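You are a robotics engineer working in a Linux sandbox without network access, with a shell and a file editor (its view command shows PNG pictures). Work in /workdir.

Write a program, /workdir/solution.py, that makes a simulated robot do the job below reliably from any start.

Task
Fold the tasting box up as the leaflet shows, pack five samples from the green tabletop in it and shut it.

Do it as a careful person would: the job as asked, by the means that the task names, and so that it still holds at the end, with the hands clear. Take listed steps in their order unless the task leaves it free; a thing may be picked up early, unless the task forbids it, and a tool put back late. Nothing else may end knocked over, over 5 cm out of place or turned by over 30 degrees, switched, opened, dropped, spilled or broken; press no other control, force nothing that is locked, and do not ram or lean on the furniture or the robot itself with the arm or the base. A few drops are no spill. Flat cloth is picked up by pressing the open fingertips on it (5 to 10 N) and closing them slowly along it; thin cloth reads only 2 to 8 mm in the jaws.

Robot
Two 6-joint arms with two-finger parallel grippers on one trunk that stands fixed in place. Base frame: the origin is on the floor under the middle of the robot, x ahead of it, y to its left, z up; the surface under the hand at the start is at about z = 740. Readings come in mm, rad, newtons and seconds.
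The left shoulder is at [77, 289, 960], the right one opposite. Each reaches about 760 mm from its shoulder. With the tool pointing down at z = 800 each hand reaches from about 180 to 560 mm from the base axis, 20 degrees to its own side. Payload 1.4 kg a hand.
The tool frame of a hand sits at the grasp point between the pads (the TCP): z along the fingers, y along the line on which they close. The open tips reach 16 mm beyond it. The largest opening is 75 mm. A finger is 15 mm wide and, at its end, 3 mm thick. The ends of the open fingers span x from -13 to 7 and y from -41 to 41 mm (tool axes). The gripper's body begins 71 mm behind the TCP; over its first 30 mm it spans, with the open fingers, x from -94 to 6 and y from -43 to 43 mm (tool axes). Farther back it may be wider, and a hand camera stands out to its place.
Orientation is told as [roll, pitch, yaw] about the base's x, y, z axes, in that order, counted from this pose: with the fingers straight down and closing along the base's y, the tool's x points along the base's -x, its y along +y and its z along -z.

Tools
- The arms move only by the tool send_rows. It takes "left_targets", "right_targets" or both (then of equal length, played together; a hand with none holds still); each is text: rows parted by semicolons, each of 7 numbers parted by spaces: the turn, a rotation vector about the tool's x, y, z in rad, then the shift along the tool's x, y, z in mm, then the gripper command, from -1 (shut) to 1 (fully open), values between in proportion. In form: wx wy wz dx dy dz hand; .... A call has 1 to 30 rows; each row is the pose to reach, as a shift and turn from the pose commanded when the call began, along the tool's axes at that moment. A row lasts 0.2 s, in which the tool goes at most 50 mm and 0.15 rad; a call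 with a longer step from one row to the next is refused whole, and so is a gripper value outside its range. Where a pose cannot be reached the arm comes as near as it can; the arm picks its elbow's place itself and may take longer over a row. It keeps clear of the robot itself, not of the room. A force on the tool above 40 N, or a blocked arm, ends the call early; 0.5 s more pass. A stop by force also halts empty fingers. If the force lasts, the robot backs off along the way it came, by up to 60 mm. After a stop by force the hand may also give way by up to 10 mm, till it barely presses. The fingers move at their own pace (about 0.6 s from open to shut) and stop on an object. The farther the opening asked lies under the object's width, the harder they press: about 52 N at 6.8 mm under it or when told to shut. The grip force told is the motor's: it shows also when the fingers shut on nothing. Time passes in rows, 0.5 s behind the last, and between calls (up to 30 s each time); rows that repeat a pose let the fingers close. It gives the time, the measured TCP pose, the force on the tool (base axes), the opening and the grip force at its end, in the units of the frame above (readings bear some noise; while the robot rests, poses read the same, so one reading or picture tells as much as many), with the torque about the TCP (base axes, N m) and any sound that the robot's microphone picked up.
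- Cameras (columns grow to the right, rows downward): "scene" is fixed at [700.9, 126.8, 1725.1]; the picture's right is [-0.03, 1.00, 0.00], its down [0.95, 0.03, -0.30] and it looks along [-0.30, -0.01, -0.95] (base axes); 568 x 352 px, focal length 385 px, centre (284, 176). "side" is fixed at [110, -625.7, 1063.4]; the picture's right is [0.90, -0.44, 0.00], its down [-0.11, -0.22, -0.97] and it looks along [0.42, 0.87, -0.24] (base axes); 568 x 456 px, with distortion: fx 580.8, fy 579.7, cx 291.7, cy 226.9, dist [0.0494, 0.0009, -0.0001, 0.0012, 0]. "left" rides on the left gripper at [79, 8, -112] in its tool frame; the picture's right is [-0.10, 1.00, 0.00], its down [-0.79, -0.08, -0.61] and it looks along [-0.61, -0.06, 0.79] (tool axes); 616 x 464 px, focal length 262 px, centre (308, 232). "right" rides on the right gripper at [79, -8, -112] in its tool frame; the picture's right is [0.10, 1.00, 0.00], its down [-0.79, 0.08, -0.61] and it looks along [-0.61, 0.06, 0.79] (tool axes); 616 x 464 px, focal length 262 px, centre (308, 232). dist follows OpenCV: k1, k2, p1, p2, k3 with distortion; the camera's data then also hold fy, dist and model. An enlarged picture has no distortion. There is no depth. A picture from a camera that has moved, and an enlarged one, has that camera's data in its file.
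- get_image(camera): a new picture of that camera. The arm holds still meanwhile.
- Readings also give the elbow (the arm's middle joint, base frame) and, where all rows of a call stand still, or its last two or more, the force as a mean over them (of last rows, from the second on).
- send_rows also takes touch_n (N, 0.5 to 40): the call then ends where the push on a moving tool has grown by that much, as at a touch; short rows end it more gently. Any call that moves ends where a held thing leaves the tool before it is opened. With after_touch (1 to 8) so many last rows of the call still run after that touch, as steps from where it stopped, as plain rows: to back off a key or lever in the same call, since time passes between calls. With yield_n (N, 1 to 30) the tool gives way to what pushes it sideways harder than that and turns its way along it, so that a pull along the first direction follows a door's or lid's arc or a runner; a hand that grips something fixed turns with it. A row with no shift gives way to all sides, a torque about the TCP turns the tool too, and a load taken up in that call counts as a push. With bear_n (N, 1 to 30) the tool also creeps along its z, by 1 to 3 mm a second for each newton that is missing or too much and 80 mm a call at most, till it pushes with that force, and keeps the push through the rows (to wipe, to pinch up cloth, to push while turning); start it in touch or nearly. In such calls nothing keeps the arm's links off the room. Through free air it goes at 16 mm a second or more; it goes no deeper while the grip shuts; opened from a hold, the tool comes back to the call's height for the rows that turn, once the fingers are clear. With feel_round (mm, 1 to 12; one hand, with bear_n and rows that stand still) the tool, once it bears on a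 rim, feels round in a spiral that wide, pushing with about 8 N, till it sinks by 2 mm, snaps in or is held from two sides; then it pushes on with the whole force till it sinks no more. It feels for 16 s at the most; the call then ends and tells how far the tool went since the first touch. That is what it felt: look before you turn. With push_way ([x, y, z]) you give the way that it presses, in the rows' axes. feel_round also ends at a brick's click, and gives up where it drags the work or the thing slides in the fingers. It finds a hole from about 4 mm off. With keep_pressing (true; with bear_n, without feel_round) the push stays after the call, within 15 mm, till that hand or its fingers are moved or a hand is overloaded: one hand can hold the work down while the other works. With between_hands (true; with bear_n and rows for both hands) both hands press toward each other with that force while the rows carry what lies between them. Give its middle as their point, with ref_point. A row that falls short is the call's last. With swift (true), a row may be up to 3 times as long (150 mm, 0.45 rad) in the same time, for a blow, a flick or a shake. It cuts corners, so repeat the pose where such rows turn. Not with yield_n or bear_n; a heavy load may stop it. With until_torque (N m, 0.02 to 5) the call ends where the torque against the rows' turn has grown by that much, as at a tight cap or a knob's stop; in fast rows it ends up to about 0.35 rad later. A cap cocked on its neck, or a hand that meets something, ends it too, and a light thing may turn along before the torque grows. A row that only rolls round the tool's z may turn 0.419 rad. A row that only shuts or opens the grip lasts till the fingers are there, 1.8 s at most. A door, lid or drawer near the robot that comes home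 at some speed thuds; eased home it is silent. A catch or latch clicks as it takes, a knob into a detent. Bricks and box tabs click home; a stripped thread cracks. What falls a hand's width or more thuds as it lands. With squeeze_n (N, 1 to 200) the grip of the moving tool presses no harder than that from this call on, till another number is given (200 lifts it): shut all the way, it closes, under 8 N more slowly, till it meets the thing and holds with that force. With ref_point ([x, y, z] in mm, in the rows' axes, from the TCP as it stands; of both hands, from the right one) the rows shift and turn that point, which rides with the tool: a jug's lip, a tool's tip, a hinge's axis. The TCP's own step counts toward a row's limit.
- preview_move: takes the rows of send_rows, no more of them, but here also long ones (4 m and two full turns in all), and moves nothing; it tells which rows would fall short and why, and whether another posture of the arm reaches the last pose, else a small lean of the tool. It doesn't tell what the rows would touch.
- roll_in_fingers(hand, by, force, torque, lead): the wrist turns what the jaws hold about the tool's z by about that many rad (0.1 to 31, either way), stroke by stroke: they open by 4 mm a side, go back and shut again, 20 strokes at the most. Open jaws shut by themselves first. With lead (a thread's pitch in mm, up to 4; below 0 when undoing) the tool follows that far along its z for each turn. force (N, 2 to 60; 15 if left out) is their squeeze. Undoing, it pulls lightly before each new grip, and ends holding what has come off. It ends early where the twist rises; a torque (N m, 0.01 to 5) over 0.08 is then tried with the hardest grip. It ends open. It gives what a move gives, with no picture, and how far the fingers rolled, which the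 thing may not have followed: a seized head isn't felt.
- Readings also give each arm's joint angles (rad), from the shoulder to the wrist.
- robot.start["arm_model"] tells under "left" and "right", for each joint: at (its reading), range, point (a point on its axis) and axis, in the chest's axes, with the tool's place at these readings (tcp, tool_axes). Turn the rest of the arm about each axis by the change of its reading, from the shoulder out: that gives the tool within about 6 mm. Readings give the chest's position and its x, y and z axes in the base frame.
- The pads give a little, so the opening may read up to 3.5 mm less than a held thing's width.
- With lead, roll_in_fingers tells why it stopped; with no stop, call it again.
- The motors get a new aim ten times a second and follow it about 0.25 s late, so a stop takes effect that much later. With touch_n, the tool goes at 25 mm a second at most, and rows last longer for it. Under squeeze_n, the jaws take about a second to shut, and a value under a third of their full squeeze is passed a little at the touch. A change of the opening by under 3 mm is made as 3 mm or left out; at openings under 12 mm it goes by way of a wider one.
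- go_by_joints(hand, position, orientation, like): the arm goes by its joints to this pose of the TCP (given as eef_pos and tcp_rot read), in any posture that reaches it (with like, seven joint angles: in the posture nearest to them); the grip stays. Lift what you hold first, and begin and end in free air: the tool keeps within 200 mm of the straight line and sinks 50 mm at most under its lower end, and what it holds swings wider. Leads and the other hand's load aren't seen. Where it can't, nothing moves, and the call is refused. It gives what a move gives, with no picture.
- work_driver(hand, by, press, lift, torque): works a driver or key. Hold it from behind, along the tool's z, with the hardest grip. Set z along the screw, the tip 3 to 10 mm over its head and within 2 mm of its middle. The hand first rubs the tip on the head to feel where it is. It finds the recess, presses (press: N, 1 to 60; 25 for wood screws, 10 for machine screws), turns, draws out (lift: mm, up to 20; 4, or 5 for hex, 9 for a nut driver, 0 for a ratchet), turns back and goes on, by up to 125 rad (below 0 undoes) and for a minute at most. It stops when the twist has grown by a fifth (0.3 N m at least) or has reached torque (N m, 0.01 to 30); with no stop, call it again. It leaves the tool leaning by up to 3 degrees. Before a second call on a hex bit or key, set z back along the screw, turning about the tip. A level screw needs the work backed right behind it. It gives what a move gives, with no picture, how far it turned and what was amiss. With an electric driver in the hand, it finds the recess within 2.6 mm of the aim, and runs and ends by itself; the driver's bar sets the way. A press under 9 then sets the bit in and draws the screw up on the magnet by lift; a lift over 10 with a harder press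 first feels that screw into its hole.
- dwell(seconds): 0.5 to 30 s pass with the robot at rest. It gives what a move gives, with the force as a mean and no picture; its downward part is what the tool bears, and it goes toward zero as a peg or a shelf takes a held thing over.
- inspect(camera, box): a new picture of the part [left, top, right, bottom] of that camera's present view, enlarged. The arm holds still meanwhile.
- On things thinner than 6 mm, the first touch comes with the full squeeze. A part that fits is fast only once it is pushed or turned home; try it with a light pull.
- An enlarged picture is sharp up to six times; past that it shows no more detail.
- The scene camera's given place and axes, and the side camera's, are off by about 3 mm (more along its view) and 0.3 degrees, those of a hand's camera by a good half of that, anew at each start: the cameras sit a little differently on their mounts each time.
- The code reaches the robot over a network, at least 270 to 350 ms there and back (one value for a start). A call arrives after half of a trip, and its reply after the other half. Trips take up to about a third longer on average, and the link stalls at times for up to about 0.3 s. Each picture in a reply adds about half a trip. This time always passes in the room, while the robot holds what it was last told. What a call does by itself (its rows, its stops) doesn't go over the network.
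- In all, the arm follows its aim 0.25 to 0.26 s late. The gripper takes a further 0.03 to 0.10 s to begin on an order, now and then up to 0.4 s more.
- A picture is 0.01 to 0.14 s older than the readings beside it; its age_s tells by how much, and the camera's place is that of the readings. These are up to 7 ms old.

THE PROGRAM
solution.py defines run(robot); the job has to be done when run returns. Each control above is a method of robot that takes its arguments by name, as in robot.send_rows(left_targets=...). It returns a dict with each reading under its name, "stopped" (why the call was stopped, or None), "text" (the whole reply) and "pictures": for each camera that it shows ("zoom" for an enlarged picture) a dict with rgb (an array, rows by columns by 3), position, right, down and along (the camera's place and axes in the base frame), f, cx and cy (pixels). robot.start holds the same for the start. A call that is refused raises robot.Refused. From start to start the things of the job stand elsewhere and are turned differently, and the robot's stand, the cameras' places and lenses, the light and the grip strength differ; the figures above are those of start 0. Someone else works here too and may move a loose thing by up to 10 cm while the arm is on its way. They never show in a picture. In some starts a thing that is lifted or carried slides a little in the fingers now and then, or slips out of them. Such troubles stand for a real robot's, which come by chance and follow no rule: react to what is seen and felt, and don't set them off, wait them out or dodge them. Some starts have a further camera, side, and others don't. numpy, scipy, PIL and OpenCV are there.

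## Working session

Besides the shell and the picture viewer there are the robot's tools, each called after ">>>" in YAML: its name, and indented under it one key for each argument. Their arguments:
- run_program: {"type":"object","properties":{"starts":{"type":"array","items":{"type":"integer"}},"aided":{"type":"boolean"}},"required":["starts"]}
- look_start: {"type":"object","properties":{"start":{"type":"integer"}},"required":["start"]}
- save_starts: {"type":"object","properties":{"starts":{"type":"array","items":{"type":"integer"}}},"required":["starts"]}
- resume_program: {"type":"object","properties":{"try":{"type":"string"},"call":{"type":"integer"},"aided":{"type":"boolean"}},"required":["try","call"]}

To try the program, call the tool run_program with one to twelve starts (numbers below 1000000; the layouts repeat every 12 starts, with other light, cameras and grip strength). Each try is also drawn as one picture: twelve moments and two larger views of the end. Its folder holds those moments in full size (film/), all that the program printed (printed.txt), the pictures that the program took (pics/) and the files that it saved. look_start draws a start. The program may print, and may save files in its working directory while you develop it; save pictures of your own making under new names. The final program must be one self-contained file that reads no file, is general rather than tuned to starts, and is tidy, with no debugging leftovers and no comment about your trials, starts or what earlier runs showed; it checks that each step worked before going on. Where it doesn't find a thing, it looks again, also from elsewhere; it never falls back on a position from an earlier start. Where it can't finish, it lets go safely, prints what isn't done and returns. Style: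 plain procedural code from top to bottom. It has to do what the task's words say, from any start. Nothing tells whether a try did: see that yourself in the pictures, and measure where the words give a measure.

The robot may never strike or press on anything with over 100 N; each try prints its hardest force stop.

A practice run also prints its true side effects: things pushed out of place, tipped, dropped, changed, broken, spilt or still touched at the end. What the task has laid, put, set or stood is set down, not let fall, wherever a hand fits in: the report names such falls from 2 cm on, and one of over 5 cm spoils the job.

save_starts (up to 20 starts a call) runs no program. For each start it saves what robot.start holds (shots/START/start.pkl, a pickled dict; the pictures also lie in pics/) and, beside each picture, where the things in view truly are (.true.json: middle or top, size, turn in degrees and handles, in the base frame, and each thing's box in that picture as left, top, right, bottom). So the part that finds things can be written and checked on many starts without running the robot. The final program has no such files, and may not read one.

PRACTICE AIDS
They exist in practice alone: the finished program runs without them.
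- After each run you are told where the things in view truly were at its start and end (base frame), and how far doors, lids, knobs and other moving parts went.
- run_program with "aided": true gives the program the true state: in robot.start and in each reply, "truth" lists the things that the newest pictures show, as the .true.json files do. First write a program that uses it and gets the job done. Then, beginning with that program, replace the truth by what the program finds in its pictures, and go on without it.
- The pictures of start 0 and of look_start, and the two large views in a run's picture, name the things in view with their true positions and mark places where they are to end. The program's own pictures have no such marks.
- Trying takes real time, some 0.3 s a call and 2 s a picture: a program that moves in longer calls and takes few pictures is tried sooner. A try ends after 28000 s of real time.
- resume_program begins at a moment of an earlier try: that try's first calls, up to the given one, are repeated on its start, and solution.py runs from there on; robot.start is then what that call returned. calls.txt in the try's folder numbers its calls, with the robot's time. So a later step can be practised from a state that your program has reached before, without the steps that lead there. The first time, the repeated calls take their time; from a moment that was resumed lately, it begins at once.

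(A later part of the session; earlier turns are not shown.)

```bash
cd /workdir; cat dev/final/f_fold.py
```

```text
# ---------------------------------------------------------------- steps 2 to 5: sides, ears, front wall

def let_go():
    """Drops what is queued, stops pushing, opens the jaws and draws the hands up, clear of the work and each other."""
    for hand, arm in S.arm.items():
        if arm.rows:
            forget_rows(hand)
    for hand in (R, L):
        for aside in (0, 0, 25, 40):
            arm = S.arm[hand]
            try:
                if hand == R and S.picked is not None:
                    put_back()
                if hand == R and S.grip is not None:
                    release_tray()
                elif tip_height(here(hand)) < 170 or arm.width < 10 or aside:
                    glide(hand, shift(0, aside * SIGN[hand], 0) @ arm.aim, rows=2)
                    wait(hand, 3, min(75, opening(hand) + 22))
                    if reachable(hand, arm.aim @ shift(0, 0, -45), 0):
                        glide(hand, arm.aim @ shift(0, 0, -45), 15)
                    rise(hand, 110)
                play(200)
                break
            except Halted:
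                forget_rows(hand)
                S.grip = None if hand == R else S.grip


def persist(what, is_done, action, tries=4):
    """Repeats an action till it has worked."""
    for _ in range(tries):
        if is_done():
            return
        try:
            action()
        except Halted as why:
            print(f'{what}: {why}; looking again')
            let_go()
            look(unsure=S.doubt)
    if not is_done():
        raise Stuck(what)


def holds_card(hand):
    return 0.8 < opening(hand) < 12


def pinch(hand):
    wait(hand, 4, 0)
    play(200)
    if not holds_card(hand):
        raise Halted('the card was missed')


def side(s):
    return END[s] + ' side'


def astride(s, x, z, lean=0, width=75, box=None):
    """The left hand's jaws across side s: the inner fingertip x outside the crease, the tool leaning inward."""
    return tool((s * (SIDE_U + x), 10, z), -90, (-s * lean, 0), fingertip(-s, width), frame_of(box or S.box))


def side_spread(s):
    """How far out from its crease the side's edge stands."""
    angle = np.radians(S.box[side(s)])
    return SIDE_HEIGHT * np.cos(angle) + CARD / 2 * np.sin(angle)


def stands_safe(box, spare=0):
    """Whether the blank's centre of gravity lies well within the tabletop."""
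    return over_table(0, 65, box) > 34 + 4 * spare


def can_raise(s, box, spare=0):
    """Whether the side is in reach with its crease on the table; a flat one's edge must not lie along the table's edge."""
    on_the_brink = box[side(s)] < 15 and -8 - spare < over_table(s * 147, 10, box) < 14 + spare
    return (stands_safe(box, spare) and over_table(s * SIDE_U, 10, box) > spare - 4 and not on_the_brink
            and all(reachable(L, astride(s, *stance, box), 0.02 + spare / 70 + 0.13 * (stance[2] > 0))
                    for stance in ((-17, 0, -2, 75), (-17, 66, 0, 75), (-17, 0, 27, 50), (-48, 0, 25, 24))))


def ear_grip(s, e, angle, box=None):
    """The left hand's pinch, from above, on an ear that is turned in by this angle."""
    frame = frame_of(box or S.box)
    reach, z, yaw = (30, 22, 90 * e) if s == NEAR else (44, 27, -90 * e)
    return (turn_about(apply(frame, (s * SIDE_U, e * EAR_V, 0)), Z, s * e * angle)
            @ tool((s * SIDE_U, e * (EAR_V + reach), z), yaw, at=(0, 0, 16), frame=frame))


def rock_side(s):
    """Catches the side's edge on one pad while the other fingertip presses the floor, and rocks the hand inward."""
    depth = min(30, 68 - side_spread(s))
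    width = depth + side_spread(s) + 7
    overhang = -over_table(s * (SIDE_U + width - depth), 10)
    on_table = overhang < 5
    lean = -12 if overhang > 14 and reachable(L, astride(s, -depth, 0, -14), 0.05) else -2 if on_table else -5

    def pressing(T, inner, outer):
        return sum(wrench(T, -force * Z, apply(T, fingertip(k, width))) for k, force in ((-s, inner), (s, outer * on_table)))

    glide(L, astride(s, -depth, 40, lean, width), 20, width=width)
    glide(L, astride(s, -depth, 12, lean, width), 10)
    wait(L, 2)
    glide(L, astride(s, -depth, 3, lean, width), 3)
    glide(L, push=pressing(S.arm[L].aim, 4, 3))
    wait(L, 1)
    play()
    width -= 7
    T = astride(s, -depth, 0, lean, width)
    glide(L, T, 3, push=pressing(T, 18, 5), width=0)
    wait(L, 6)
    play(14)
    x = s * apply(inv(frame_of(S.box)) @ here(L), fingertip(-s, opening(L)))[0] - SIDE_U
    most = next((lean for lean in range(37, 19, -2) if reachable(L, astride(s, x, 0, lean, 50), 0.14)), 19)
    for lean in np.linspace(lean + 12, most, 4):
        width, slant, force = opening(L) - 2, np.radians(max(0, lean - 20) * 0.7), np.interp(lean, (20, 50), (19, 11))
        glide(L, astride(s, x, 0, lean, width), 10, 0.028, force * way(s * np.sin(slant), 0, -np.cos(slant)),
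              at=fingertip(-s, width))
        play()
        if S.reply['left_grasp_force'] < 2 or opening(L) < 30:
            break
    glide(L, push=-6 * Z, at=fingertip(-s, width))
    width = min(75, opening(L) + 14)
    glide(L, astride(s, x, 3, lean, width), rows=3, width=width, at=fingertip(-s, width))
    glide(L, astride(s, x, 8), 8, width=75)


def crease_side(s, further):
    """Pulls the half-raised side over toward the fingertip that presses the floor, and holds it there to set."""
    depth, inner = min(SIDE_HEIGHT - 5, 75 - side_spread(s)), fingertip(-s, 75)
    glide(L, astride(s, 9 - depth, 65), 20, width=75)
    wait(L, 1)
    glide(L, astride(s, 9 - depth, 14), 10)
    glide(L, astride(s, -2 - depth, 11), 4)
    wait(L, 1)
    glide(L, astride(s, -2 - depth, 3), 3)
    glide(L, push=-16 * Z, at=inner, rows=2)
    wait(L, 1)
    play()
    x = s * apply(inv(frame_of(S.box)) @ here(L), inner)[0] - SIDE_U
    widths = np.linspace(70, np.clip(-x / 1.33 - 6, 22, 30) - further, 11)
    for lean, width in zip((2, 4, 7, 11, 15, 19, 22, 25, 25, 25, 25), widths):
        glide(L, astride(s, x, 1, lean, width), 10, 0.1, -16 * Z, width, 2, fingertip(-s, width))
    wait(L, 3)
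    play(200)
    dwell(10)
    for lean, width in zip(np.linspace(20, 0, 5), np.linspace(widths[-1] + 9, 75, 5)):
        glide(L, astride(s, x, 1, lean, width), 15, push=-5 * Z, width=width, at=fingertip(-s, width))
    glide(L, astride(s, x, 8), rows=2)
    glide(L, astride(s, x + 6, 66), 20)


def raise_side(s):
    """Works on a side, with a look before each stroke, till it stands up by itself.

    The far one has to stand the steeper, since no hand holds it while the front wall is rolled over its ear."""
    name, creases = side(s), 0
    S.doubt = (name,)
    for _ in range(14):
        travel(L, astride(s, -20, 66), 66, 75)
        moved = look(L, unsure=S.doubt)
        S.set[name] = creases > 0 and S.box[name] > (77.5 if s == FAR and creases < 5 else 73)
        if moved > 25 or S.set[name] or not can_raise(s, S.box, -2):
            return
        if S.box[name] < 42:
            rock_side(s)
            S.box[name] += 12
        else:
            crease_side(s, min(6, 3.5 * creases - 3.5) if creases else 0)
            creases, S.box[name] = creases + 1, 80


def is_up(s):
    return S.set.get(side(s), False) and S.box[side(s)] > 60


def side_grip(s, v=0, lean=0, box=None):
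    return tool((s * SIDE_U, v, 15), -90, (0, lean), frame=frame_of(box or S.box))


def take_side(s, v=0, lean=0):
    """The left hand pinches a raised side from above."""
    travel(L, hovering(L, side_grip(s, v, lean), way(s * 6, 0, 55)), 70, 50)
    if look(L) > 15:
        raise Halted('the box has moved')
    glide(L, hovering(L, side_grip(s, v, lean), way(s * 6, 0, 55)))
    glide(L, shift(way(s * 6, 0, 0)) @ side_grip(s, v, lean), 15)
    glide(L, side_grip(s, v, lean), rows=3, width=0)
    pinch(L)


def best_place(suits, handiest):
    """The place nearest to the handiest one (x, y, yaw) at which the box has room and that suits with the most to spare."""
    x, y, yaw = handiest
    offsets = sorted(block(range(-30, 80, 5), range(-40, 100, 10), (0, 6, -6) if yaw > 30 else [0]).tolist(),
                     key=lambda by: np.linalg.norm(np.multiply(by, (1, 0.5, 3))))
    places = [{**S.box, 'x': x + dx, 'y': y + dy, 'yaw': yaw + turn} for dx, dy, turn in offsets]
    rooms = [room_around(box) * stands_safe(box) for box in places]
    for least, spare in ((26, 7), (14, 4), (5, 2), (2, 0)):
        for box, room in zip(places, rooms):
            if room > least and suits(box, spare):
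                return box
    raise Stuck('no room for the box on the table')


def route(goal):
    """A place on the way to the goal, by which the box keeps clearest of other things."""
    def between(a, b, part):
        return {**a, **{key: a[key] + (b[key] - a[key]) * part for key in PLACE}}

    def room(via):
        return min(room_around(between(a, b, part)) for a, b in ((S.box, via), (via, goal)) for part in (0.2, 0.4, 0.6, 0.8))

    return max([between(S.box, goal, 0.5), {**S.box, 'y': goal['y']}, {**goal, 'y': S.box['y']},
                {**S.box, 'y': goal['y'], 'yaw': goal['yaw']}], key=lambda via: min(room(via), 20))


def slide(goal):
    """Presses the box's floor with the shut fingers and slides it to the goal, without turning it."""
    def on_floor(box, z=3):
        return tool((-20, 35, z), -90, (-lean, lean / 2), frame=frame_of(box))

    S.doubt, via = (), route(goal)
    lean = lean_to_reach(L, lambda lean: tool((-20, 35, 70), -90, (-lean, lean / 2)))
    travel(L, on_floor(S.box, 70), 70, 0)
    if look(L) > 15:
        return
    glide(L, on_floor(S.box, 14), 15)
    glide(L, on_floor(S.box), 4)
    glide(L, push=-8 * Z, rows=2)
    for box in (via, goal):
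        ahead = on_floor(box)[:3, 3] - S.arm[L].aim[:3, 3]
        push = 5 * ahead / (np.linalg.norm(ahead) + 2) - 8 * Z
        glide(L, push=push, rows=2)
        glide(L, on_floor(box), 10, push=push)
    wait(L, 2)
    glide(L, rows=2)
    rise(L, 70)
    S.box.update({key: goal[key] for key in PLACE})
    look(L)


def carry(goal, s):
    """Moves the box to the goal by a raised side."""
    S.doubt, via = (), route(goal)
    take_side(s)
    for box in (S.box, via, goal):
        glide(L, shift(0, 0, 4) @ side_grip(s, box=box), 15, 0.06)
    glide(L, side_grip(s, box=goal), 4)
    wait(L, 2)
    wait(L, 3, 40)
    rise(L, 75)
    S.box.update({key: goal[key] for key in PLACE})
    look(L)


def move_box(goal):
    """Carries the box by the raised side that is best in reach, or else slides it."""
    def spare(s):
        return min(joints_for(L, shift(0, 0, up) @ side_grip(s, box=box))[1] for box in (S.box, goal) for up in (0, 55))

    sides = [s for s in END if is_up(s) and spare(s) > 0.03]
    if sides:
        carry(goal, max(sides, key=spare))
    else:
        slide({**goal, 'yaw': S.box['yaw']})


def is_near(goal, mm, degrees):
    return distance(S.box, goal) < mm and abs(S.box['yaw'] - goal['yaw']) < degrees


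def work_on_sides():
    down = [s for s in (FAR, NEAR) if not is_up(s)]
    ready = [s for s in down if can_raise(s, S.box)]
    if ready:
        raise_side(max(ready, key=lambda s: S.box[side(s)] > 8))
    elif len(down) == 1:
        move_box(best_place(lambda box, spare: can_raise(down[0], box, spare), (395, 160, 0)))
    else:
        slide(best_place(lambda box, spare: can_raise(FAR, box, spare), (395, 160, S.box['yaw'])))


def raise_sides():
    persist('raising the sides', lambda: is_up(NEAR) and is_up(FAR), work_on_sides, 20)


def is_handy(box, spare=0):
    """Whether the ears and the front wall can be folded with the box at this place."""
    return over_table(-75, -168, box) > 2 + spare / 2 and reachable(L, ear_grip(FAR, -1, 24, box), 0.03 + spare / 100)


def bring_to_work_place():
    goal = best_place(is_handy, (395, 160, 0))
    persist('moving the box', lambda: is_near(goal, 14, 5) and is_handy(S.box), lambda: move_box(goal))


def ear(s, e):
    return f"{END[s]} {'front' if e < 0 else 'back'} ear"


def press_strip(s):
    """The right hand presses the inner wall's strip, at this end, to the table."""
    point, yaw, lean = ((78, -168), 20, (3, -32)) if s == FAR else ((-75, -168), 135, (-15, -38))
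    lean = next(((lean[0] - more, lean[1]) for more in range(0, 40, 3)
                 if reachable(R, tool((*point, 40), yaw, (lean[0] - more, lean[1])))), lean)
    travel(R, tool((*point, 40), yaw, lean), 70, 0)
    glide(R, tool((*point, 14), yaw, lean), 15)
    settle(R)
    glide(R, tool((*point, 3), yaw, lean), 5)
    glide(R, push=-12 * Z, rows=3)


def turn_ear(s, e):
    """The left hand pinches an ear from above and turns it in about its upright crease, far enough for it to stay."""
    def turned(angle):
        return ear_grip(s, e, angle)

    name, S.doubt, top = ear(s, e), (ear(s, e),), 148 if s == NEAR else 141
    first = next((a for a in range(int(np.clip(S.box[name], 0, 60)), 63, 3) if reachable(L, turned(a), 0.04)), 24)
    out = way(s * (7 + 0.4 * max(0, first - S.box[name])), 0, 0)
    travel(L, hovering(L, turned(first), out + 55 * Z), 75, 56)
    if look(L) > 15:
        raise Halted('the box has moved')
    glide(L, hovering(L, turned(first), out + 55 * Z))
    glide(L, shift(out) @ turned(first), 15)
    glide(L, turned(first), rows=3, width=0)
    pinch(L)
    for angle in np.linspace(first, top, 11)[1:]:
        glide(L, turned(angle))
    wait(L, 3)
    dwell(8 if e > 0 else 1)
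    held = holds_card(L)
    for angle in np.linspace(top, 85, 5)[1:]:
        glide(L, turned(angle))
    wait(L, 1)
    wait(L, 3, 30)
    rise(L, 78)
    S.box[name] = 80 if held else 35


def work_on_ears():
    bring_to_work_place()
    holder = None
    for s, e in ((NEAR, -1), (NEAR, 1), (FAR, 1), (FAR, -1)):
        if S.box[ear(s, e)] < 60:
            if holder != (NEAR if (s, e) == (FAR, -1) else FAR):
                holder = NEAR if (s, e) == (FAR, -1) else FAR
                glide(R, rows=2)
                play()
                press_strip(holder)
                play()
            turn_ear(s, e)
    glide(R, rows=2)
    play()
    travel(R, tool((0, -230, 110), 0, (-15, -25)), 70, 75)
    look(L, unsure=EARS)


EARS = [ear(s, e) for s in END for e in (-1, 1)]


def turn_ears_in():
    persist('turning the ears in', lambda: min(S.box[name] for name in EARS) > 60, work_on_ears)


def raise_front():
    """The left hand tips the blank up so that a right finger gets under the front strip, which it then swings up."""
    def under(v, z, u=35):
        return tool((u, v, z), 0, (-back, -45), fingertip(-1, 75))

    S.doubt = ('front',)
    take_side(NEAR, 42, 23)
    S.box['x'] += max(0, 8 - over_table(-SIDE_U, 42))
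    back = lean_to_reach(R, lambda lean: tool((35, -68, 74), 0, (-lean, -45), fingertip(-1, 75)))
    grip = side_grip(NEAR, 42, 23)
    glide(L, shift(way(24, 0, 100)) @ grip, 15)
    travel(R, under(-255, 60, 5), 70, 75)
    together()
    glide(R, under(-215, 40, 5), 20)
    glide(R, under(-195, 32, 5), 12)
    glide(R, under(-165, 32, 5), 12)
    wait(R, 1)
    together()
    glide(L, grip, rows=12)
    glide(R, under(-150, 32), rows=12)
    glide(L, push=-15 * Z, rows=2)
    together()
    for angle in np.radians((45, 60, 75, 90)):
        normal = np.array([0, np.sin(angle), np.cos(angle)])
        _, v, z = (0, -WALL_V, 1.5) + 72 * np.array([0, -np.cos(angle), np.sin(angle)]) - 1.5 * normal
        glide(R, under(v, z), 8, push=way(*3 * normal), at=fingertip(-1, 75))
    wait(R, 2)
    for v, z in ((-120, 62), (-185, 55), (-225, 75)):
        glide(R, under(v, z), 14)
    wait(R, 2)
    S.box['front'] = 40
    look(R, unsure=S.doubt)


def roll_front():
    """A right finger rolls the strip over the ears and down inside, while the left hand holds the near side upright."""
    def leading(v, z, lean, width):
        return tool((35, v, z), 0, (-back, lean), fingertip(1, width))

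    def stroke(v, z, lean, width, inward, up):
        glide(R, leading(v, z, lean, width), 7, push=way(0, inward, up), width=width, at=fingertip(1, width))
        wait(R, int(v > -100))

    if not (S.arm[L].width == 0 and holds_card(L)):
        take_side(NEAR, 42, 23)
    grip, start = inv(frame_of(S.box)) @ S.arm[L].aim, S.box['y']
    while S.box['y'] > 70 and room_around({**S.box, 'y': S.box['y'] - 5}, 32) > 18:
        S.box['y'] -= 5
    if S.box['y'] < start:
        glide(L, shift(0, 0, 3) @ S.arm[L].aim, rows=2)
        glide(L, shift(0, 0, 3) @ frame_of(S.box) @ grip, 12)
    glide(L, frame_of(S.box) @ grip, push=-15 * Z, rows=3)
    travel(R, tool((35, -190, 66), 0, (-13, -32), fingertip(1, 16)), 80, 16)
    together()
    look(R, unsure=S.doubt)
    back = lean_to_reach(R, lambda lean: tool((35, -42, 60), 0, (-lean, -5), fingertip(1, 56)), 13)
    if S.box['inner'] < 30:
        stages = ((-185, 58, -32, 16, 0, 0), (-158, 56, -32, 16, 0, 0), (-135, 68, -30, 34, 1, 1), (-108, 80, -28, 56, 1.5, 0.5),
                  (-82, 86, -25, 56, 3, 0), (-62, 84, -22, 56, 3, -2), (-47, 74, -16, 56, 2, -5), (-40, 60, -8, 60, 0, -7))
    else:
        stages = ((-140, 75, -36, 75, 0, 0), (-70, 71, -36, 75, 2, 0), (-34, 70, -36, 60, 4, 0), (-38, 56, -20, 52, 3, -4))
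    for stage in stages:
        stroke(*stage)
    for force in (9, 15, 20, 24):
        stroke(-40, 42, -3, 60, -1, -force)
        play()
        if apply(inv(frame_of(S.box)) @ here(R), fingertip(1, 60))[2] < 42:
            break
    else:
        raise Halted('the inner wall does not go down')
    S.box.update(FRONT_SHAPES[-1])
    for stage in ((-45, 30, 0, 46, 0, -9), (-51, 20, 0, 35, 0, -7), (-56, 14, 0, 27, 0, -5)):
        stroke(*stage)
    glide(R, on_front(16), 3, width=0)
    wait(R, 4)
    play(200)


def on_front(z, yaw=0):
    back = lean_to_reach(R, lambda lean: tool((35, -73, 66), 0, (-lean, 0)), 13)
    return tool((35, -73, z), yaw, (-back, 0))


def lead_tabs_in():
    """Pinches the doubled wall, which sets the tabs over their slots, and pushes down while the pinch slackens and slips."""
    wait(R, 3, 22)
    glide(R, on_front(28), 8)
    wait(R, 2)
    wait(R, 4, 0)
    play(200)
    glide(R, on_front(18), 2, push=-22 * Z, rows=6)
    for squeeze in (32, 24, 17, 12):
        wait(R, 5)
        play(squeeze)
        if 'click' in S.heard or tip_height(here(R)) < -5:
            break
    glide(R, on_front(12), rows=3)


def press_tabs_home():
    glide(R, on_front(68, 70), width=0)
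    settle(R)
    for z, force in ((54, 4), (52, 16), (51, 23)):
        if 'click' not in S.heard:
            glide(R, on_front(z, 70), 2, push=-force * Z, rows=2)
            wait(R, 3)
            play()
    glide(R, on_front(68, 70), 8, rows=3)


def work_on_front():
    if S.box['front'] < 22:
        return raise_front()
    S.heard, S.doubt = '', ('front',)
    if S.box['front'] < 75:
        roll_front()
    else:
        travel(R, on_front(70), 70, 36)
        look(R, unsure=S.doubt)
        if S.box['front'] < 75:
            return
        glide(R, on_front(28), 10)
    for _ in range(2):
        if 'click' not in S.heard:
            lead_tabs_in()
    wait(R, 3, 30)
    glide(R, on_front(72), 15)
    if 'click' not in S.heard:
        look(R, unsure=S.doubt)
        if S.box['front'] < 75:
            return
        press_tabs_home()
    if 'click' in S.heard:
        S.locked = {'front': 90, 'top': 83, 'inner': 97, **{name: 90 for s in END for name in (side(s), ear(s, -1))}}
        S.box.update(S.locked)
    travel(R, tool((30, -170, 110), 0, (-15, -25)), 80, 30)
    together()
    glide(L, rows=2)
    wait(L, 3, 30)
    rise(L, 80)
    look(L, R, unsure=() if S.locked else S.doubt)


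def fold_front():
    persist('folding the front wall', lambda: S.locked, work_on_front, 7)
```

```bash
cd /workdir; cat dev/final/g_lid.py dev/final/i_run.py
```

```text
# ---------------------------------------------------------------- steps 6 and 7: back wall, wings, tuck flap
# The right hand holds the tray by its front wall and turns and tips it, so that the left hand gets at the lid.

def pointing(point, along, backs):
    """A tool at this point, its fingers pointing `along` and their broad backs turned toward `backs`."""
    z = np.array(along) / np.linalg.norm(along)
    y = np.cross(backs, z) / np.linalg.norm(np.cross(backs, z))
    return pose(np.c_[np.cross(y, z), y, z], point)


TRAY_GRIP = tool((-42, -73, 14), 0, (-33, 0), frame=np.eye(4))
PINCHES = {'far wing': pointing((120, 243, 0), (-0.2, -1, 0), X), 'near wing': pointing((-121, 243, 0), (0.1, -1, 0), -X),
           'flap': pointing((45, 297, 0), (0.3, -1, 0), X)}
STAND_OFF = shift(0, 0, -42)
TRUNK_X = 165


def pinch_on(name, box, **angles):
    return panel_frames({**box, **angles})[name] @ PINCHES[name]


def box_top():
    return placed(BOX, S.box, BOX.rim)[:, 2].max() - TABLE


def hold_tray():
    """The right hand pinches the doubled front wall from above."""
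    travel(R, shift(0, 0, 60) @ frame_of(S.box) @ TRAY_GRIP, 75, 36)
    if look(R) > 15:
        raise Halted('the box has moved')
    glide(R, shift(0, 0, 60) @ frame_of(S.box) @ TRAY_GRIP)
    settle(R)
    glide(R, frame_of(S.box) @ TRAY_GRIP, 10)
    wait(R, 1)
    pinch(R)
    S.grip = TRAY_GRIP


def tip_tray(degrees):
    for S.box['tip'] in np.linspace(S.box['tip'], degrees, 2 + int(abs(degrees - S.box['tip']) / 8))[1:].tolist():
        glide(R, frame_of(S.box) @ S.grip, 10, 0.06)


def release_tray():
    tip_tray(0)
    S.grip = None
    wait(R, 2)
    wait(R, 3, 36)
    rise(R, 78, 20)


def look_at_tray(*hands, unsure=()):
    """Checks that the tray is still held, and notes how it lies in the fingers."""
    play()
    if not holds_card(R):
        S.grip, S.box['tip'] = None, 0
        raise Halted('the tray has slipped out of the fingers')
    look(*hands, unsure=unsure)
    if S.grip is None:
        raise Halted('the tray had to be put down')
    S.grip = inv(frame_of(S.box)) @ S.arm[R].aim


def bring_tray(handiest, tip, left_poses):
    """Takes the tray to a place at which, tipped, it leaves the left hand free to take left_poses(box), and tips it."""
    def suits(box, spare):
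        margin, tipped = 0.02 + spare / 100, {**box, 'tip': tip}
        return (all(reachable(R, frame_of(b) @ TRAY_GRIP, margin) for b in (box, tipped))
                and all(reachable(L, T, margin) for T in left_poses(tipped)))

    for _ in range(3):
        if S.grip is None:
            park(L, box_top() + 25)
            play()
            hold_tray()
        tip_tray(0)
        goal = S.box if suits(S.box, 2) else best_place(suits, handiest)
        level = next(box for box in ({**goal, 'yaw': goal['yaw'] - less} for less in range(0, 180, 5))
                     if placed(BOX, box, BOX.rim)[:, 0].min() > TRUNK_X)
        for box in (S.box, route(level), level, {**level, 'tip': tip}, {**goal, 'tip': tip}):
            glide(R, shift(0, 0, 3) @ frame_of(box) @ S.grip, 10, 0.055)
        S.box = {**goal, 'tip': tip}
        glide(R, frame_of(S.box) @ S.grip, rows=2)
        look_at_tray()
        if suits({**S.box, 'tip': 0}, -1):
            return
    raise Halted('the tray did not get to its place')


def take_panel(name):
    """The left hand comes up to the panel from its free end and pinches it; to the near wing it crosses the lowered lid."""
    tip, ready = S.box['tip'], pinch_on(name, S.box) @ STAND_OFF
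    if name == 'near wing':
        ready = shift(25 * panel_frames(S.box)['lid'][:3, 2]) @ ready
        tip_tray(max(0, tip - 17))
        together()
    travel(L, ready, box_top() + 20, 62)
    together()
    tip_tray(tip)
    look_at_tray(L)
    glide(L, pinch_on(name, S.box) @ STAND_OFF, 15)
    settle(L)
    glide(L, pinch_on(name, S.box), 12)
    wait(L, 1)
    pinch(L)


def leave_panel(width):
    wait(L, 1)
    wait(L, 3, width)
    glide(L, S.arm[L].aim @ STAND_OFF, 15)
    wait(L, 1)
    together()
    tip_tray(0)
    together()
    park(L, box_top() + 25)
    look_at_tray(unsure=S.doubt)


def raise_back():
    """The left hand holds the lid up by a wing while the tray is let down, and then bends the back wall upright."""
    def poses(box):
        return [pinch_on('far wing', box) @ STAND_OFF] + [pinch_on('far wing', box, tip=t, back=b, lid=l)
                                                          for t, b, l in ((0, 54, 0), (0, 104, -10))]

    def bend(tip, back, lid, force):
        S.box.update(tip=tip, back=back, lid=lid)
        frame, left, right = panel_frames(S.box)['lid'], pinch_on('far wing', S.box), frame_of(S.box) @ S.grip
        hinge, push = apply(frame, LID_V * Y), force * frame[:3, 2]
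        glide(L, left, 50, 0.15, wrench(left, push, hinge), rows=5)
        glide(R, right, 50, 0.15, wrench(right, -push, hinge) + np.r_[-6 * Z * (tip == 0 < force), 0, 0, 0], rows=5)
        together()

    S.doubt, bent = ('back', 'lid'), S.box['back'] + S.box['lid']
    tip = max(0, 40 - bent)
    bring_tray((420, 120, 55), tip, poses)
    take_panel('far wing')
    for stage in ((30, 12, 0, 1.3), (20, 26, 0, 2), (10, 40, 0, 2.6), (0, 54, 0, 3.2), (0, 70, 0, 5), (0, 82, 0, 6),
                  (0, 94, -4, 7), (0, 104, -10, 8)):
        if stage[1] > bent:
            bend(*stage)
    dwell(6)
    for stage in ((0, 75, 5, 0), (0, 55, 5, 0), (10, 41, 2, 0)):
        bend(*stage)
    leave_panel(62)


def raise_back_wall():
    for hand in SIGN:
        park(hand)
    find_samples(5)
    persist('raising the back wall', lambda: S.box['back'] > 30, raise_back)


def fold_panel(name, top, rest, seconds, slope, handiest):
    """Pinches a wing or the flap and turns it about its crease to `top`, from where it springs back to `rest`."""
    def poses(box):
        turned = [pinch_on(name, box, **{name: angle}) for angle in (S.box[name], rest, top / 2, top)]
        return turned + [T @ STAND_OFF for T in turned[:2]]

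    S.doubt = (name,)
    bring_tray(handiest, np.clip(slope - S.box['back'] - S.box['lid'], 0, 40), poses)
    take_panel(name)
    for angle in np.linspace(S.box[name], top, 13)[1:]:
        glide(L, pinch_on(name, S.box, **{name: angle}), rad=0.12)
    wait(L, 3)
    dwell(seconds)
    S.set[name] = holds_card(L)
    for S.box[name] in np.linspace(top, rest, 6)[1:].tolist():
        glide(L, pinch_on(name, S.box), rad=0.14)
    leave_panel(30)


def fold_wings_and_flap():
    for name, least, *how in (('far wing', 76, 155, 88, 8, 56, (425, 115, 60)), ('near wing', 76, 155, 88, 8, 70, (425, 115, 60)),
                              ('flap', 35, 102, 49, 0.5, 0, (420, 80, 0))):
        persist(f'folding the {name}', lambda: S.set.get(name) and S.box[name] > least, lambda: fold_panel(name, *how))
    release_tray()
# ---------------------------------------------------------------- the job

def get_ready():
    """Finds the blank, the table and the samples, and learns how each arm's readings are off."""
    S.box, S.set, S.doubt, S.locked, S.packed = find_blank(), {}, (), {}, []
    survey(S.overview)
    for hand in SIGN:
        for _ in range(3):
            fits, before = calibrate(hand), S.box
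            S.box = find_blank()
            if fits and is_near(before, 3, 1):
                break
        else:
            raise Stuck(f'the {hand} arm could not be calibrated')
    find_samples(5)


STEPS = [('finding the things', get_ready), ('raising the sides', raise_sides),
         ('turning the ears in', turn_ears_in), ('folding the front wall', fold_front),
         ('raising the back wall', raise_back_wall), ('folding the wings and the flap', fold_wings_and_flap),
         ('packing the samples', pack_samples), ('shutting the lid', shut_lid)]


def do(step):
    """Each step begins from whatever state it finds, so one that was halted is simply taken up again."""
    for _ in range(2):
        try:
            return step()
        except Halted as why:
            print(f'{why}; taking the step up again')
            let_go()
    step()


def run(robot):
    begin(robot)
    note_lenses(robot.start['pictures'])
    for done, (_, step) in enumerate(STEPS):
        try:
            do(step)
        except (Stuck, robot.Refused) as why:
            let_go()
            print(f'Stopped ({why}). Not done: ' + ', '.join(name for name, _ in STEPS[done:]))
            return
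    print(f'The box is folded and shut, but {S.lost} of the samples could not be found.' if S.lost
          else 'The box is folded, packed and shut.')
```

```bash
cd /workdir; cat dev/final/h_pack.py
```

```text
# ---------------------------------------------------------------- packing

def packed_samples():
    """The samples in the tray, whose places are kept in the box's frame, in the base frame."""
    return [{**place, **dict(zip('xy', apply(frame_of(S.box), (place['x'], place['y'], 0)))), 'yaw': place['yaw'] + S.box['yaw']}
            for place in S.packed]


def in_box_frame(sample):
    u, v, _ = apply(inv(frame_of(S.box)), (sample['x'], sample['y'], 0))
    return {**sample, 'x': u, 'y': v, 'yaw': sample['yaw'] - S.box['yaw']}


def points_around(sample):
    """The outlines of everything else that is in the way of fingers at this sample, with their heights over its foot."""
    others = [other for other in S.samples + packed_samples() if other is not sample]
    points = np.vstack([placed(BOX, S.box, BOX.rim)] + [placed(SAMPLE, other, SAMPLE.rim) for other in others])
    points[:, 2] -= TABLE + sample.get('z', 0)
    return np.vstack([np.c_[S.fixtures, np.full(len(S.fixtures), 20)], points[(points[:, 2] > 0) & (points[:, 2] < 60)]])


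def across(frame, u, v, z, lean):
    """The right hand's jaws across a sample that lies along the frame's v."""
    return tool((u, v, z), 90, (-lean, -22), frame=frame)


def plan_grasp(sample, others, spare=0):
    """The hand's pose, its opening and the fingertips' height for picking this sample up, or None if it can't be.
    A sample that leans is taken nearer its lower end, with the hand tilted along with it as far as can be."""
    yaw = (sample['yaw'] + 135) % 180 - 135
    tilt = sample.get('tilt', 0) * np.cos(np.radians(sample['yaw'] - yaw))
    middle = apply(frame_of({**sample, 'yaw': yaw, 'tilt': tilt}), (0, -np.clip(tilt / 3, -10, 10), 11))
    frame = pose(rot(Z, np.radians(yaw)), middle - 11 * Z)
    (u, v, _), flare = apply(inv(frame), others).T, 0.3 * np.maximum(others[:, 2] - 22, 0)
    gaps = np.array([(s * u - flare)[(np.abs(v) < 24 - abs(tilt) / 5) & (s * u > 0)].min(initial=99) - 12.5 for s in END])
    near, far = np.clip((gaps - 7) / 2, 4, 15)
    for pitch in np.r_[np.arange(min(tilt, 0), -5, 10), 0] if gaps.min() > 11 + spare else ():
        for lean in sorted(range(spare - 14, 15 - spare, 2), key=abs):
            z = max(8, 5.5 + (25 + near + far) / 2 * np.sin(np.radians(abs(lean))))
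            T = across(frame @ turn_about(11 * Z, X, pitch), (far - near) / 2, 0, z, lean)
            if all(reachable(R, shift(0, 0, up) @ T, 0.07) for up in (0, 70)):
                return T, 25 + near + far, z
    return None


def view_at_box(camera):
    """A view of the box and the open table without the known samples, in which all is ground but red glass and pale labels."""
    view = take(camera, surroundings(BOX, S.box, 40) if camera == 'scene' else None)
    red, yellow = view.colours[..., 0], view.colours[..., 1]
    depth = np.hypot(red, yellow) * view.card.sum() / (1 + (np.hypot(red, yellow) * view.card).sum())
    cells = (on_plane(view, np.argwhere(depth >= 0)[:, ::-1], 0)[:, :2] - MAP[0, 0]) / 2
    table = values(ndimage.binary_erosion(S.open_table, iterations=5).astype(float), cells[:, ::-1]).reshape(depth.shape)
    view.clear *= (table > 0.5) | (silhouette(view, BOX, S.box, 1) > 0)
    view.green = view.clear * np.maximum(view.green, ramp(yellow - 0.6 * red, -0.03, 0.05) * ramp(depth, 0.5, 0.7))
    blank_out(view, [placed(SAMPLE, sample, SAMPLE.rim) for sample in S.samples + packed_samples()], 3)
    return view


def fit_sample(views, shape, near, **spread):
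    found = refine(views, shape, near, dict(x=8, y=8, yaw=8, **spread), (10, 6, 4, 3))[0]
    return found if borne_out(views, shape, found, 12) else None


def look_at_sample(sample):
    """Sets the place of a sample on the open table right by the right hand's camera."""
    if 'z' not in sample:
        views = [take(R)]
        found = fit_sample(views, SAMPLE, search(views, SAMPLE, sample, 16, 12))
        if not found:
            S.samples = []
            raise Halted('the sample is not where it was')
        sample.update(found)


def resting_places():
    """The ways in which a sample can lie in, on or against the box, as rows of x, y, z of its middle, yaw and tilt."""
    points = np.vstack([placed(BOX, S.box, rows) for rows in (BOX.rim, BOX.inside)]
                       + [placed(SAMPLE, sample, SAMPLE.rim) for sample in packed_samples()])
    heights = np.zeros(MAP.shape[:2])
    np.maximum.at(heights, tuple(np.clip((points[:, :2] - MAP[0, 0]) / 2, 0, np.array(heights.shape) - 1).astype(int).T),
                  points[:, 2] - TABLE)
    heights = ndimage.maximum_filter(heights, 7)
    grid = np.stack(np.meshgrid(np.arange(-138, 139, 6), np.arange(-120, 121, 6), [0]), -1).reshape(-1, 3)
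    middles, tilts, along, rows = apply(frame_of(S.box), grid)[:, :2], np.radians(np.arange(-60, 61, 6)), np.arange(-35, 36, 7), []
    for yaw in np.radians(np.arange(0, 180, 15)):
        spots = middles[:, None, None] + np.outer(np.cos(tilts), along)[..., None] * (-np.sin(yaw), np.cos(yaw))
        under = values(heights, ((spots - MAP[0, 0]) / 2)[..., ::-1])
        z = (under - np.outer(np.sin(tilts), along)).max(2) + 11 - 4 * np.abs(np.sin(tilts))
        rows.append(np.c_[middles, TABLE + z.min(1), np.full(len(z), yaw), tilts[z.argmin(1)]])
    return np.vstack(rows)


def spot_stray(views):
    """The sample that these views show in, on or against the box besides those that are packed, if any."""
    places, fits = resting_places(), []
    turns = Rotation.from_euler('ZX', places[:, 3:]).as_matrix()
    probes = np.array([(u, v, 9) for u in (-24, -6, 6, 24) for v in range(-24, 25, 12)], float)
    points = places[:, None, :3] + probes @ turns.transpose(0, 2, 1)
    lines = sum(values(view.clear - 2 * view.green, project(view, points)) for view in views).reshape(-1, 4, 5).sum(2)
    score = lines[:, 1] + lines[:, 2] - lines[:, ::3].max(1)
    for _ in range(6):
        k = score.argmax()
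        middle, (yaw, tilt) = places[k, :3], np.degrees(places[k, 3:])
        score[(np.linalg.norm(places[:, :3] - middle, axis=1) < 14) & (np.abs(turns[:, :, 1] @ turns[k, :, 1]) > 0.9)] = -99
        for s in (1, -1):
            x, y, z = middle - turns[k] @ (0, 6 * s, 11)
            fits.append(fit_sample(views, FACE, dict(x=x, y=y, z=z - TABLE, yaw=yaw + 90 - 90 * s, tilt=s * tilt), z=3, tilt=9))
    return max(filter(None, fits), key=lambda fit: np.dot(agreement(views, FACE, fit), (1, -3)), default=None)


def spot_upright(views):
    """Where these views agree that something stands as high as an upright sample's shoulder, and the height to meet it at."""
    votes = np.max([ndimage.gaussian_filter(sum(from_above(view, view.clear - 2 * view.green, z) for view in views), 2)
                    for z in (50, 60, 70, 80)], 0) * (np.linalg.norm(MAP - (S.box['x'], S.box['y']), axis=2) < 150)
    return (MAP.reshape(-1, 2)[votes.argmax()], 61) if votes.max() > 1.2 else None


def spot_lump(views):
    """Where these views show something unknown on the open table, and a height to meet it at."""
    for view in views:
        blank_out(view, [placed(SAMPLE, sample, SAMPLE.rim) for sample in S.samples], 4)
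    votes = sum(from_above(view, view.clear - 3 * view.green, 6) for view in views)
    in_reach = np.linalg.norm(MAP - arm_base(R)[:2], axis=2) < 640
    lumps = ndimage.label(large_parts(S.open_table & in_reach & (votes > 1.5), 4, 120))[0]
    if lumps.any():
        return MAP[lumps == 1 + np.bincount(lumps.ravel())[1:].argmax()].mean(0), 12 if S.sweeps % 2 else 36
    return None


def note_stray(sample):
    """A sample that has slipped at the box is to be set down anew, unless it lies in the tray where no finger gets at it."""
    u, v, z = np.abs(placed(SAMPLE, in_box_frame(sample), SAMPLE.rim)).max(0)
    inside = u < SIDE_U + 3 and v < WALL_V + 15 and z < TABLE + 55
    if inside and (S.tries_at_box > 5 or not (plan_grasp(sample, points_around(sample), -4) or drag_way(sample))):
        S.packed.append(in_box_frame(sample))
    else:
        S.samples.append(sample)


def sweep(point, height):
    """Sweeps the shut fingers through a sample that stands or leans there, so that it comes to lie flat."""
    def swept(heading, mm, up=0):
        spot = point + mm * np.array([np.cos(np.radians(heading)), np.sin(np.radians(heading))])
        return hovering(R, tool((*spot, height), (heading + 90) % 180 - 90, (-15, 0), frame=shift(0, 0, TABLE)), up * Z)

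    def room(heading):
        spots = np.array([apply(swept(heading, mm), TIP)[:2] for mm in (-50, -25, 25, 50, 90)])
        return (min(fingers.query(spots[:3])[0].min(), 2 * fall.query(spots[2:])[0].min(), within_table(spots[-1]) - 60)
                - 999 * any(not reachable(R, swept(heading, mm, up)) for mm in (-50, 35) for up in (0, 60)))

    S.sweeps += 1
    fingers, fall = (cKDTree(points_around(dict(z=z))[:, :2]) for z in (height - 4, min(height - 4, 30)))
    S.samples, heading = [], max(range(0, 360, 15), key=room)
    travel(R, swept(heading, -50, 60), 110, 0)
    glide(R, swept(heading, -50), 15)
    settle(R)
    glide(R, swept(heading, 35), 8)
    rise(R, 110, 15)


def drag_way(sample):
    """The shortest free way along which the sample can be drawn to a place where it can be picked up, if there is one."""
    def moved(by):
        return {**sample, 'x': sample['x'] + by[0], 'y': sample['y'] + by[1]}

    def room(by):
        return tree.query(placed(SAMPLE, moved(by), SAMPLE.rim[::2])[:, :2])[0].min()

    others, at_box = points_around(sample), 'z' in sample
    tree, inward = cKDTree(others[:, :2]), np.arctan2(arm_base(R)[1] - sample['y'], arm_base(R)[0] - sample['x'])
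    least = min(8, room((0, 0)) - 1)
    for mm in range(15 if at_box else 30, 260, 15):
        for angle in inward + np.radians((0, 20, -20, 45, -45, 90, -90, 135, -135, 180)):
            unit = np.array([np.cos(angle), np.sin(angle)])
            if (within_table(np.array([sample['x'], sample['y']]) + mm * unit) > 50
                    and all(room(part * unit) > least for part in range(5, mm + 11 - 10 * at_box, 5))
                    and plan_grasp(moved(mm * unit), others, 6 - 8 * at_box)):
                return mm, unit
    return None


def drag(sample):
    """Presses the shut fingers on a sample that is too far off or too crowded, and draws it to a free place."""
    def on_top(mm, up):
        def leant(lean, up):
            point = np.r_[middle[:2] + mm * unit + max(0, lean) / 5 * outward, middle[2] + up]
            if 'z' in sample:
                return hovering(R, tool(point, S.box['yaw'] + 90, (0, -22), frame=np.eye(4)), 0 * Z)
            return tool(point, np.degrees(np.arctan2(*outward[::-1])) - 90, -lean * outward, frame=np.eye(4))

        return leant(next((lean for lean in sorted(range(-30, 64), key=abs)
                           if all(reachable(R, leant(lean, up), 0.05) for up in (-2, 26))), 64), up)

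    free_way = drag_way(sample)
    if not free_way:
        S.samples = []
        raise Halted('there is no free way for a sample')
    (length, unit), middle = free_way, apply(frame_of(sample), (0, 0, 24))
    outward = (middle - arm_base(R))[:2] / np.linalg.norm((middle - arm_base(R))[:2])
    travel(R, on_top(0, 26), 78, 0)
    look_at_sample(sample)
    middle = apply(frame_of(sample), (0, 0, 24))
    glide(R, on_top(0, 14), 10)
    settle(R, 6)
    glide(R, on_top(0, 0), 3)
    glide(R, push=-4.5 * Z, rows=3)
    for mm in range(15, length + 1, 15):
        wait(R, 1)
        play()
        if apply(here(R), TIP)[2] < middle[2] - 13:
            break
        glide(R, on_top(mm, 0), 6, push=np.r_[2.5 * unit, -4.5])
    wait(R, 2)
    glide(R, rows=2)
    rise(R, 80, 15)
    play()
    S.samples = []


def holds_sample():
    play()
    return 17 < opening(R) < 31


def put_back():
    """Sets a sample that is still in the fingers down where it was picked up."""
    T, S.picked = S.picked, None
    if holds_sample():
        travel(R, shift(0, 0, 25) @ T, 78)
        glide(R, shift(0, 0, 3) @ T, 6)
        wait(R, 2)


def box_has_moved():
    """Whether the scene camera sees the table where the box should be."""
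    view = take('scene', surroundings(BOX, S.box, 30))
    pixels = project(view, placed(BOX, S.box, BOX.inside))
    return values(view.green, pixels).sum() > 0.07 * values(view.clear, pixels).sum()


def free_place():
    """The farthest place in the tray with room for a sample and the fingers, and how high the samples lie there."""
    points = np.vstack([placed(SAMPLE, place, SAMPLE.rim) for place in S.packed] + [(0, 99, 0)])
    taken = points[np.abs(points[:, 1]) < 46]

    def height(u):
        return taken[(taken[:, 0] > u - 27) & (taken[:, 0] < u + 17), 2].max(initial=TABLE + CARD) - TABLE

    u = min(range(62, -62, -1), key=lambda u: round(height(u) / 12))
    return u, height(u)


def put_in(z, overhang):
    """Lowers the sample, which may hang lower by `overhang`, into the tray and lets go. Tells if it was held till then."""
    def at(u, up):
        lean = lean_to_reach(R, lambda lean: across(frame_of(S.box), slot, 2, 80, lean), slot // 12)
        return hovering(R, across(frame_of(S.box), u, 2, z + 1 + floor, lean), up * Z)

    (slot, floor), carry = free_place(), z + 70 + overhang
    rise(R, carry + 2, 18)
    wait(R, 2)
    for checked in range(3):
        travel(R, at(slot - 8, carry - z - floor), carry)
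        if not holds_sample():
            return False
        if checked == 2 or not box_has_moved():
            break
        travel(R, hovering(R, S.picked, 75 * Z), carry)
        look()
        if S.picked is None:
            return False
    glide(R, at(slot - 8, 28 + overhang), 14)
    settle(R)
    glide(R, at(slot - 8, 0), 6)
    if not holds_sample():
        return False
    glide(R, at(slot, 0), 4)
    wait(R, 1)
    wait(R, 3, 31)
    S.packed.append(dict(x=slot, y=2, z=floor, yaw=0))
    return True


def take_stock():
    """Finds the samples that are still to be packed, wherever they have got to."""
    park(R, 80)
    look()
    missing = 5 - len(S.packed)
    of_table = find_samples(missing)
    if len(S.samples) >= missing:
        return
    of_box = [view_at_box('scene')]
    for spot in ((-35, -10, 130), (5, -45, 140)):
        travel(R, hovering(R, tool(spot, 0, (-8, 0)), 0 * Z), 130, 75)
        of_box.append(view_at_box(R))
    stray = spot_stray(of_box)
    hidden = not stray and S.sweeps < 4 and (spot_upright(of_box) or spot_lump(of_table))
    if stray:
        note_stray(stray)
    elif hidden:
        sweep(*hidden)
    elif not S.samples:
        S.lost = missing


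def pack_one():
    S.doubt = ()
    if not S.samples:
        return take_stock()
    sample = min(S.samples, key=lambda s: ('z' not in s, plan_grasp(s, points_around(s)) is None, s['x']))
    at_box = 'z' in sample
    S.tries_at_box += at_box
    plan = plan_grasp(sample, points_around(sample), -4 * at_box)
    if plan:
        travel(R, shift(0, 0, 45) @ plan[0], 78 + 30 * at_box, plan[1])
        if not at_box:
            look()
            look_at_sample(sample)
            plan = plan_grasp(sample, points_around(sample), -4)
    if not plan:
        top = max(apply(frame_of(sample), [(0, -35, 11), (0, 35, 11)]), key=lambda point: point[2])
        return sweep(top[:2], max(60, top[2] - TABLE - 8)) if top[2] > TABLE + 45 else drag(sample)
    T, width, z = plan
    glide(R, shift(0, 0, 28) @ T, 12, width=width)
    settle(R)
    glide(R, T, 7)
    wait(R, 1)
    wait(R, 6, 0)
    play(25)
    rest, S.samples, S.picked = [other for other in S.samples if other is not sample], [], T
    if holds_sample() and put_in(z, min(25, abs(sample.get('tilt', 0)))):
        S.samples = rest
    else:
        print('A sample was missed or has slipped; looking again')
        wait(R, 3, min(width, opening(R) + 12))
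    S.picked = None
    rise(R, 78, 20)
    play(200)


def pack_samples():
    S.samples, S.sweeps, S.tries_at_box, S.lost = [], 0, 0, 0
    persist('packing the samples', lambda: len(S.packed) + S.lost == 5, pack_one, 40)


# ---------------------------------------------------------------- step 8: shutting the lid

def outside(name, r, **angles):
    """The point on the outer face of the lid or flap, r from its crease, and the way into it, in the box's frame."""
    frame = inv(frame_of(S.box)) @ panel_frames({**S.box, **angles})[name]
    return apply(frame, PANELS[name][1] + (0, r, -CARD / 2)), frame[:3, 2]


def behind_lid(back, lid, off=0, farther=0):
    """The left hand with its upper fingertip on the lid, or that far off it, and the way in which it pushes."""
    r, lean = (np.interp(back + lid, (55, 100, 125, 145, 165), table) for table in ((60, 54, 52, 50, 47), (57, 53, 52, 49, 43)))
    point, inward = outside('lid', r + farther, back=back, lid=lid)
    return tool(point - off * inward, 0, (-12, lean), fingertip(-1, 64)), way(*inward)


def push_lid(back, lid, force, rows=4):
    T, inward = behind_lid(back, lid)
    glide(L, T, push=force * inward, rows=rows, at=fingertip(-1, 64))


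def poke(point, force=(0, 0, 0), mm=20, rows=1):
    """The right hand's shut fingers go to this point from the front."""
    glide(R, tool(point, 0, (-10, -45)), mm, push=way(*force), rows=rows)


def swing_lid():
    """The left hand pushes the back wall up and the lid over, against the right hand at the front wall."""
    back, lid = S.box['back'], S.box['lid']
    travel(R, tool((0, -105, 60), 0, (-10, -45)), 78, 0)
    travel(L, behind_lid(back, lid, 50, 60)[0], 130, 64)
    if look(L, R) > 15:
        raise Halted('the box has moved')
    glide(L, behind_lid(back, lid, 18, 50)[0])
    glide(L, behind_lid(back, lid, 12)[0], 15)
    poke((0, -92, 25))
    settle(L)
    settle(R)
    poke((0, -80, 25), mm=4)
    together()
    for b, l, force in ((58, 15, 1.5), (72, 18, 2), (90, 20, 3), (91, 35, 3.5), (91, 48, 3.5)):
        if b + l > back + lid:
            push_lid(max(b, back), max(l, lid), force)
    together()
    for stop in ((0, -105, 45), (0, -130, 120)):
        poke(stop)


def curl_flap(rest):
    """The right fingers come down on the flap round the lid's crease, curl it under and lead it into the tray."""
    def on_flap(lid, flap, force, rows=2):
        point, inward = outside('flap', 30, back=90, lid=lid, flap=flap)
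        poke(point, force * inward, 10, rows)

    poke((0, -85, 180))
    on_flap(35, rest, 0)
    settle(R)
    for lid in (45, 55, 65):
        on_flap(lid, rest, 0.5)
    for flap in np.linspace(rest, 104, 6)[1:]:
        on_flap(66, flap, 1 + 0.07 * (flap - rest))
    together()
    for lid in (70, 74):
        on_flap(lid, 105, 4.5, 4)
        push_lid(91, lid, 4)
        together()


def tuck_flap():
    """While the left hand bears on the lid, the right one pushes the flap's edge off the front wall and inside it."""
    push_lid(91, 80, 4)
    together()
    poke((0, -85, 64))
    settle(R)
    poke((0, -70, 61), mm=4)
    for v, force in ((-66, 4), (-63, 6)):
        poke((0, v, 61), (0, force, 0), rows=2)
        wait(R, 2)
    together()
    push_lid(91, 83, 4)
    together()
    poke((0, -85, 66), rows=3)
    poke((0, -130, 105))
    together()
    glide(L, rows=2)
    glide(L, S.arm[L].aim @ shift(0, 0, -60), 15)


def press_seam():
    """Presses the lid down till the fingertips rest on the front wall as well. Tells whether it went down."""
    def at(z):
        return tool((0, -65, z), 90, (-lean, 0))

    lean = lean_to_reach(R, lambda lean: tool((0, -65, 105), 90, (-lean, 0)))
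    travel(R, at(100), 100, 0)
    settle(R)
    for z, force in ((72, 0), (54, 5)):
        glide(R, at(z), 4, push=-force * Z)
        wait(R, 3)
        play()
        down = tip_height(here(R)) < z + 7
        if not down:
            break
    glide(R, rows=2)
    rise(R, 110, 15)
    return down


def work_on_lid():
    S.doubt, S.set['lid'] = ('back', 'lid'), False
    if S.box['back'] + S.box['lid'] < 155:
        swing_lid()
        curl_flap(S.box['flap'])
    rest, S.box = S.box['flap'], {**S.box, 'back': 88, 'lid': 84, 'flap': 88}
    tuck_flap()
    park(L, 130)
    look(unsure=S.doubt)
    if S.box['back'] + S.box['lid'] < 155:
        S.box['flap'] = min(rest, 56)
    elif press_seam():
        S.set['lid'], S.box['lid'] = True, 90
    park(R, 110)
    look(unsure=('lid',))


def shut_lid():
    persist('shutting the lid', lambda: S.set.get('lid') and S.box['lid'] > 78, work_on_lid)
```

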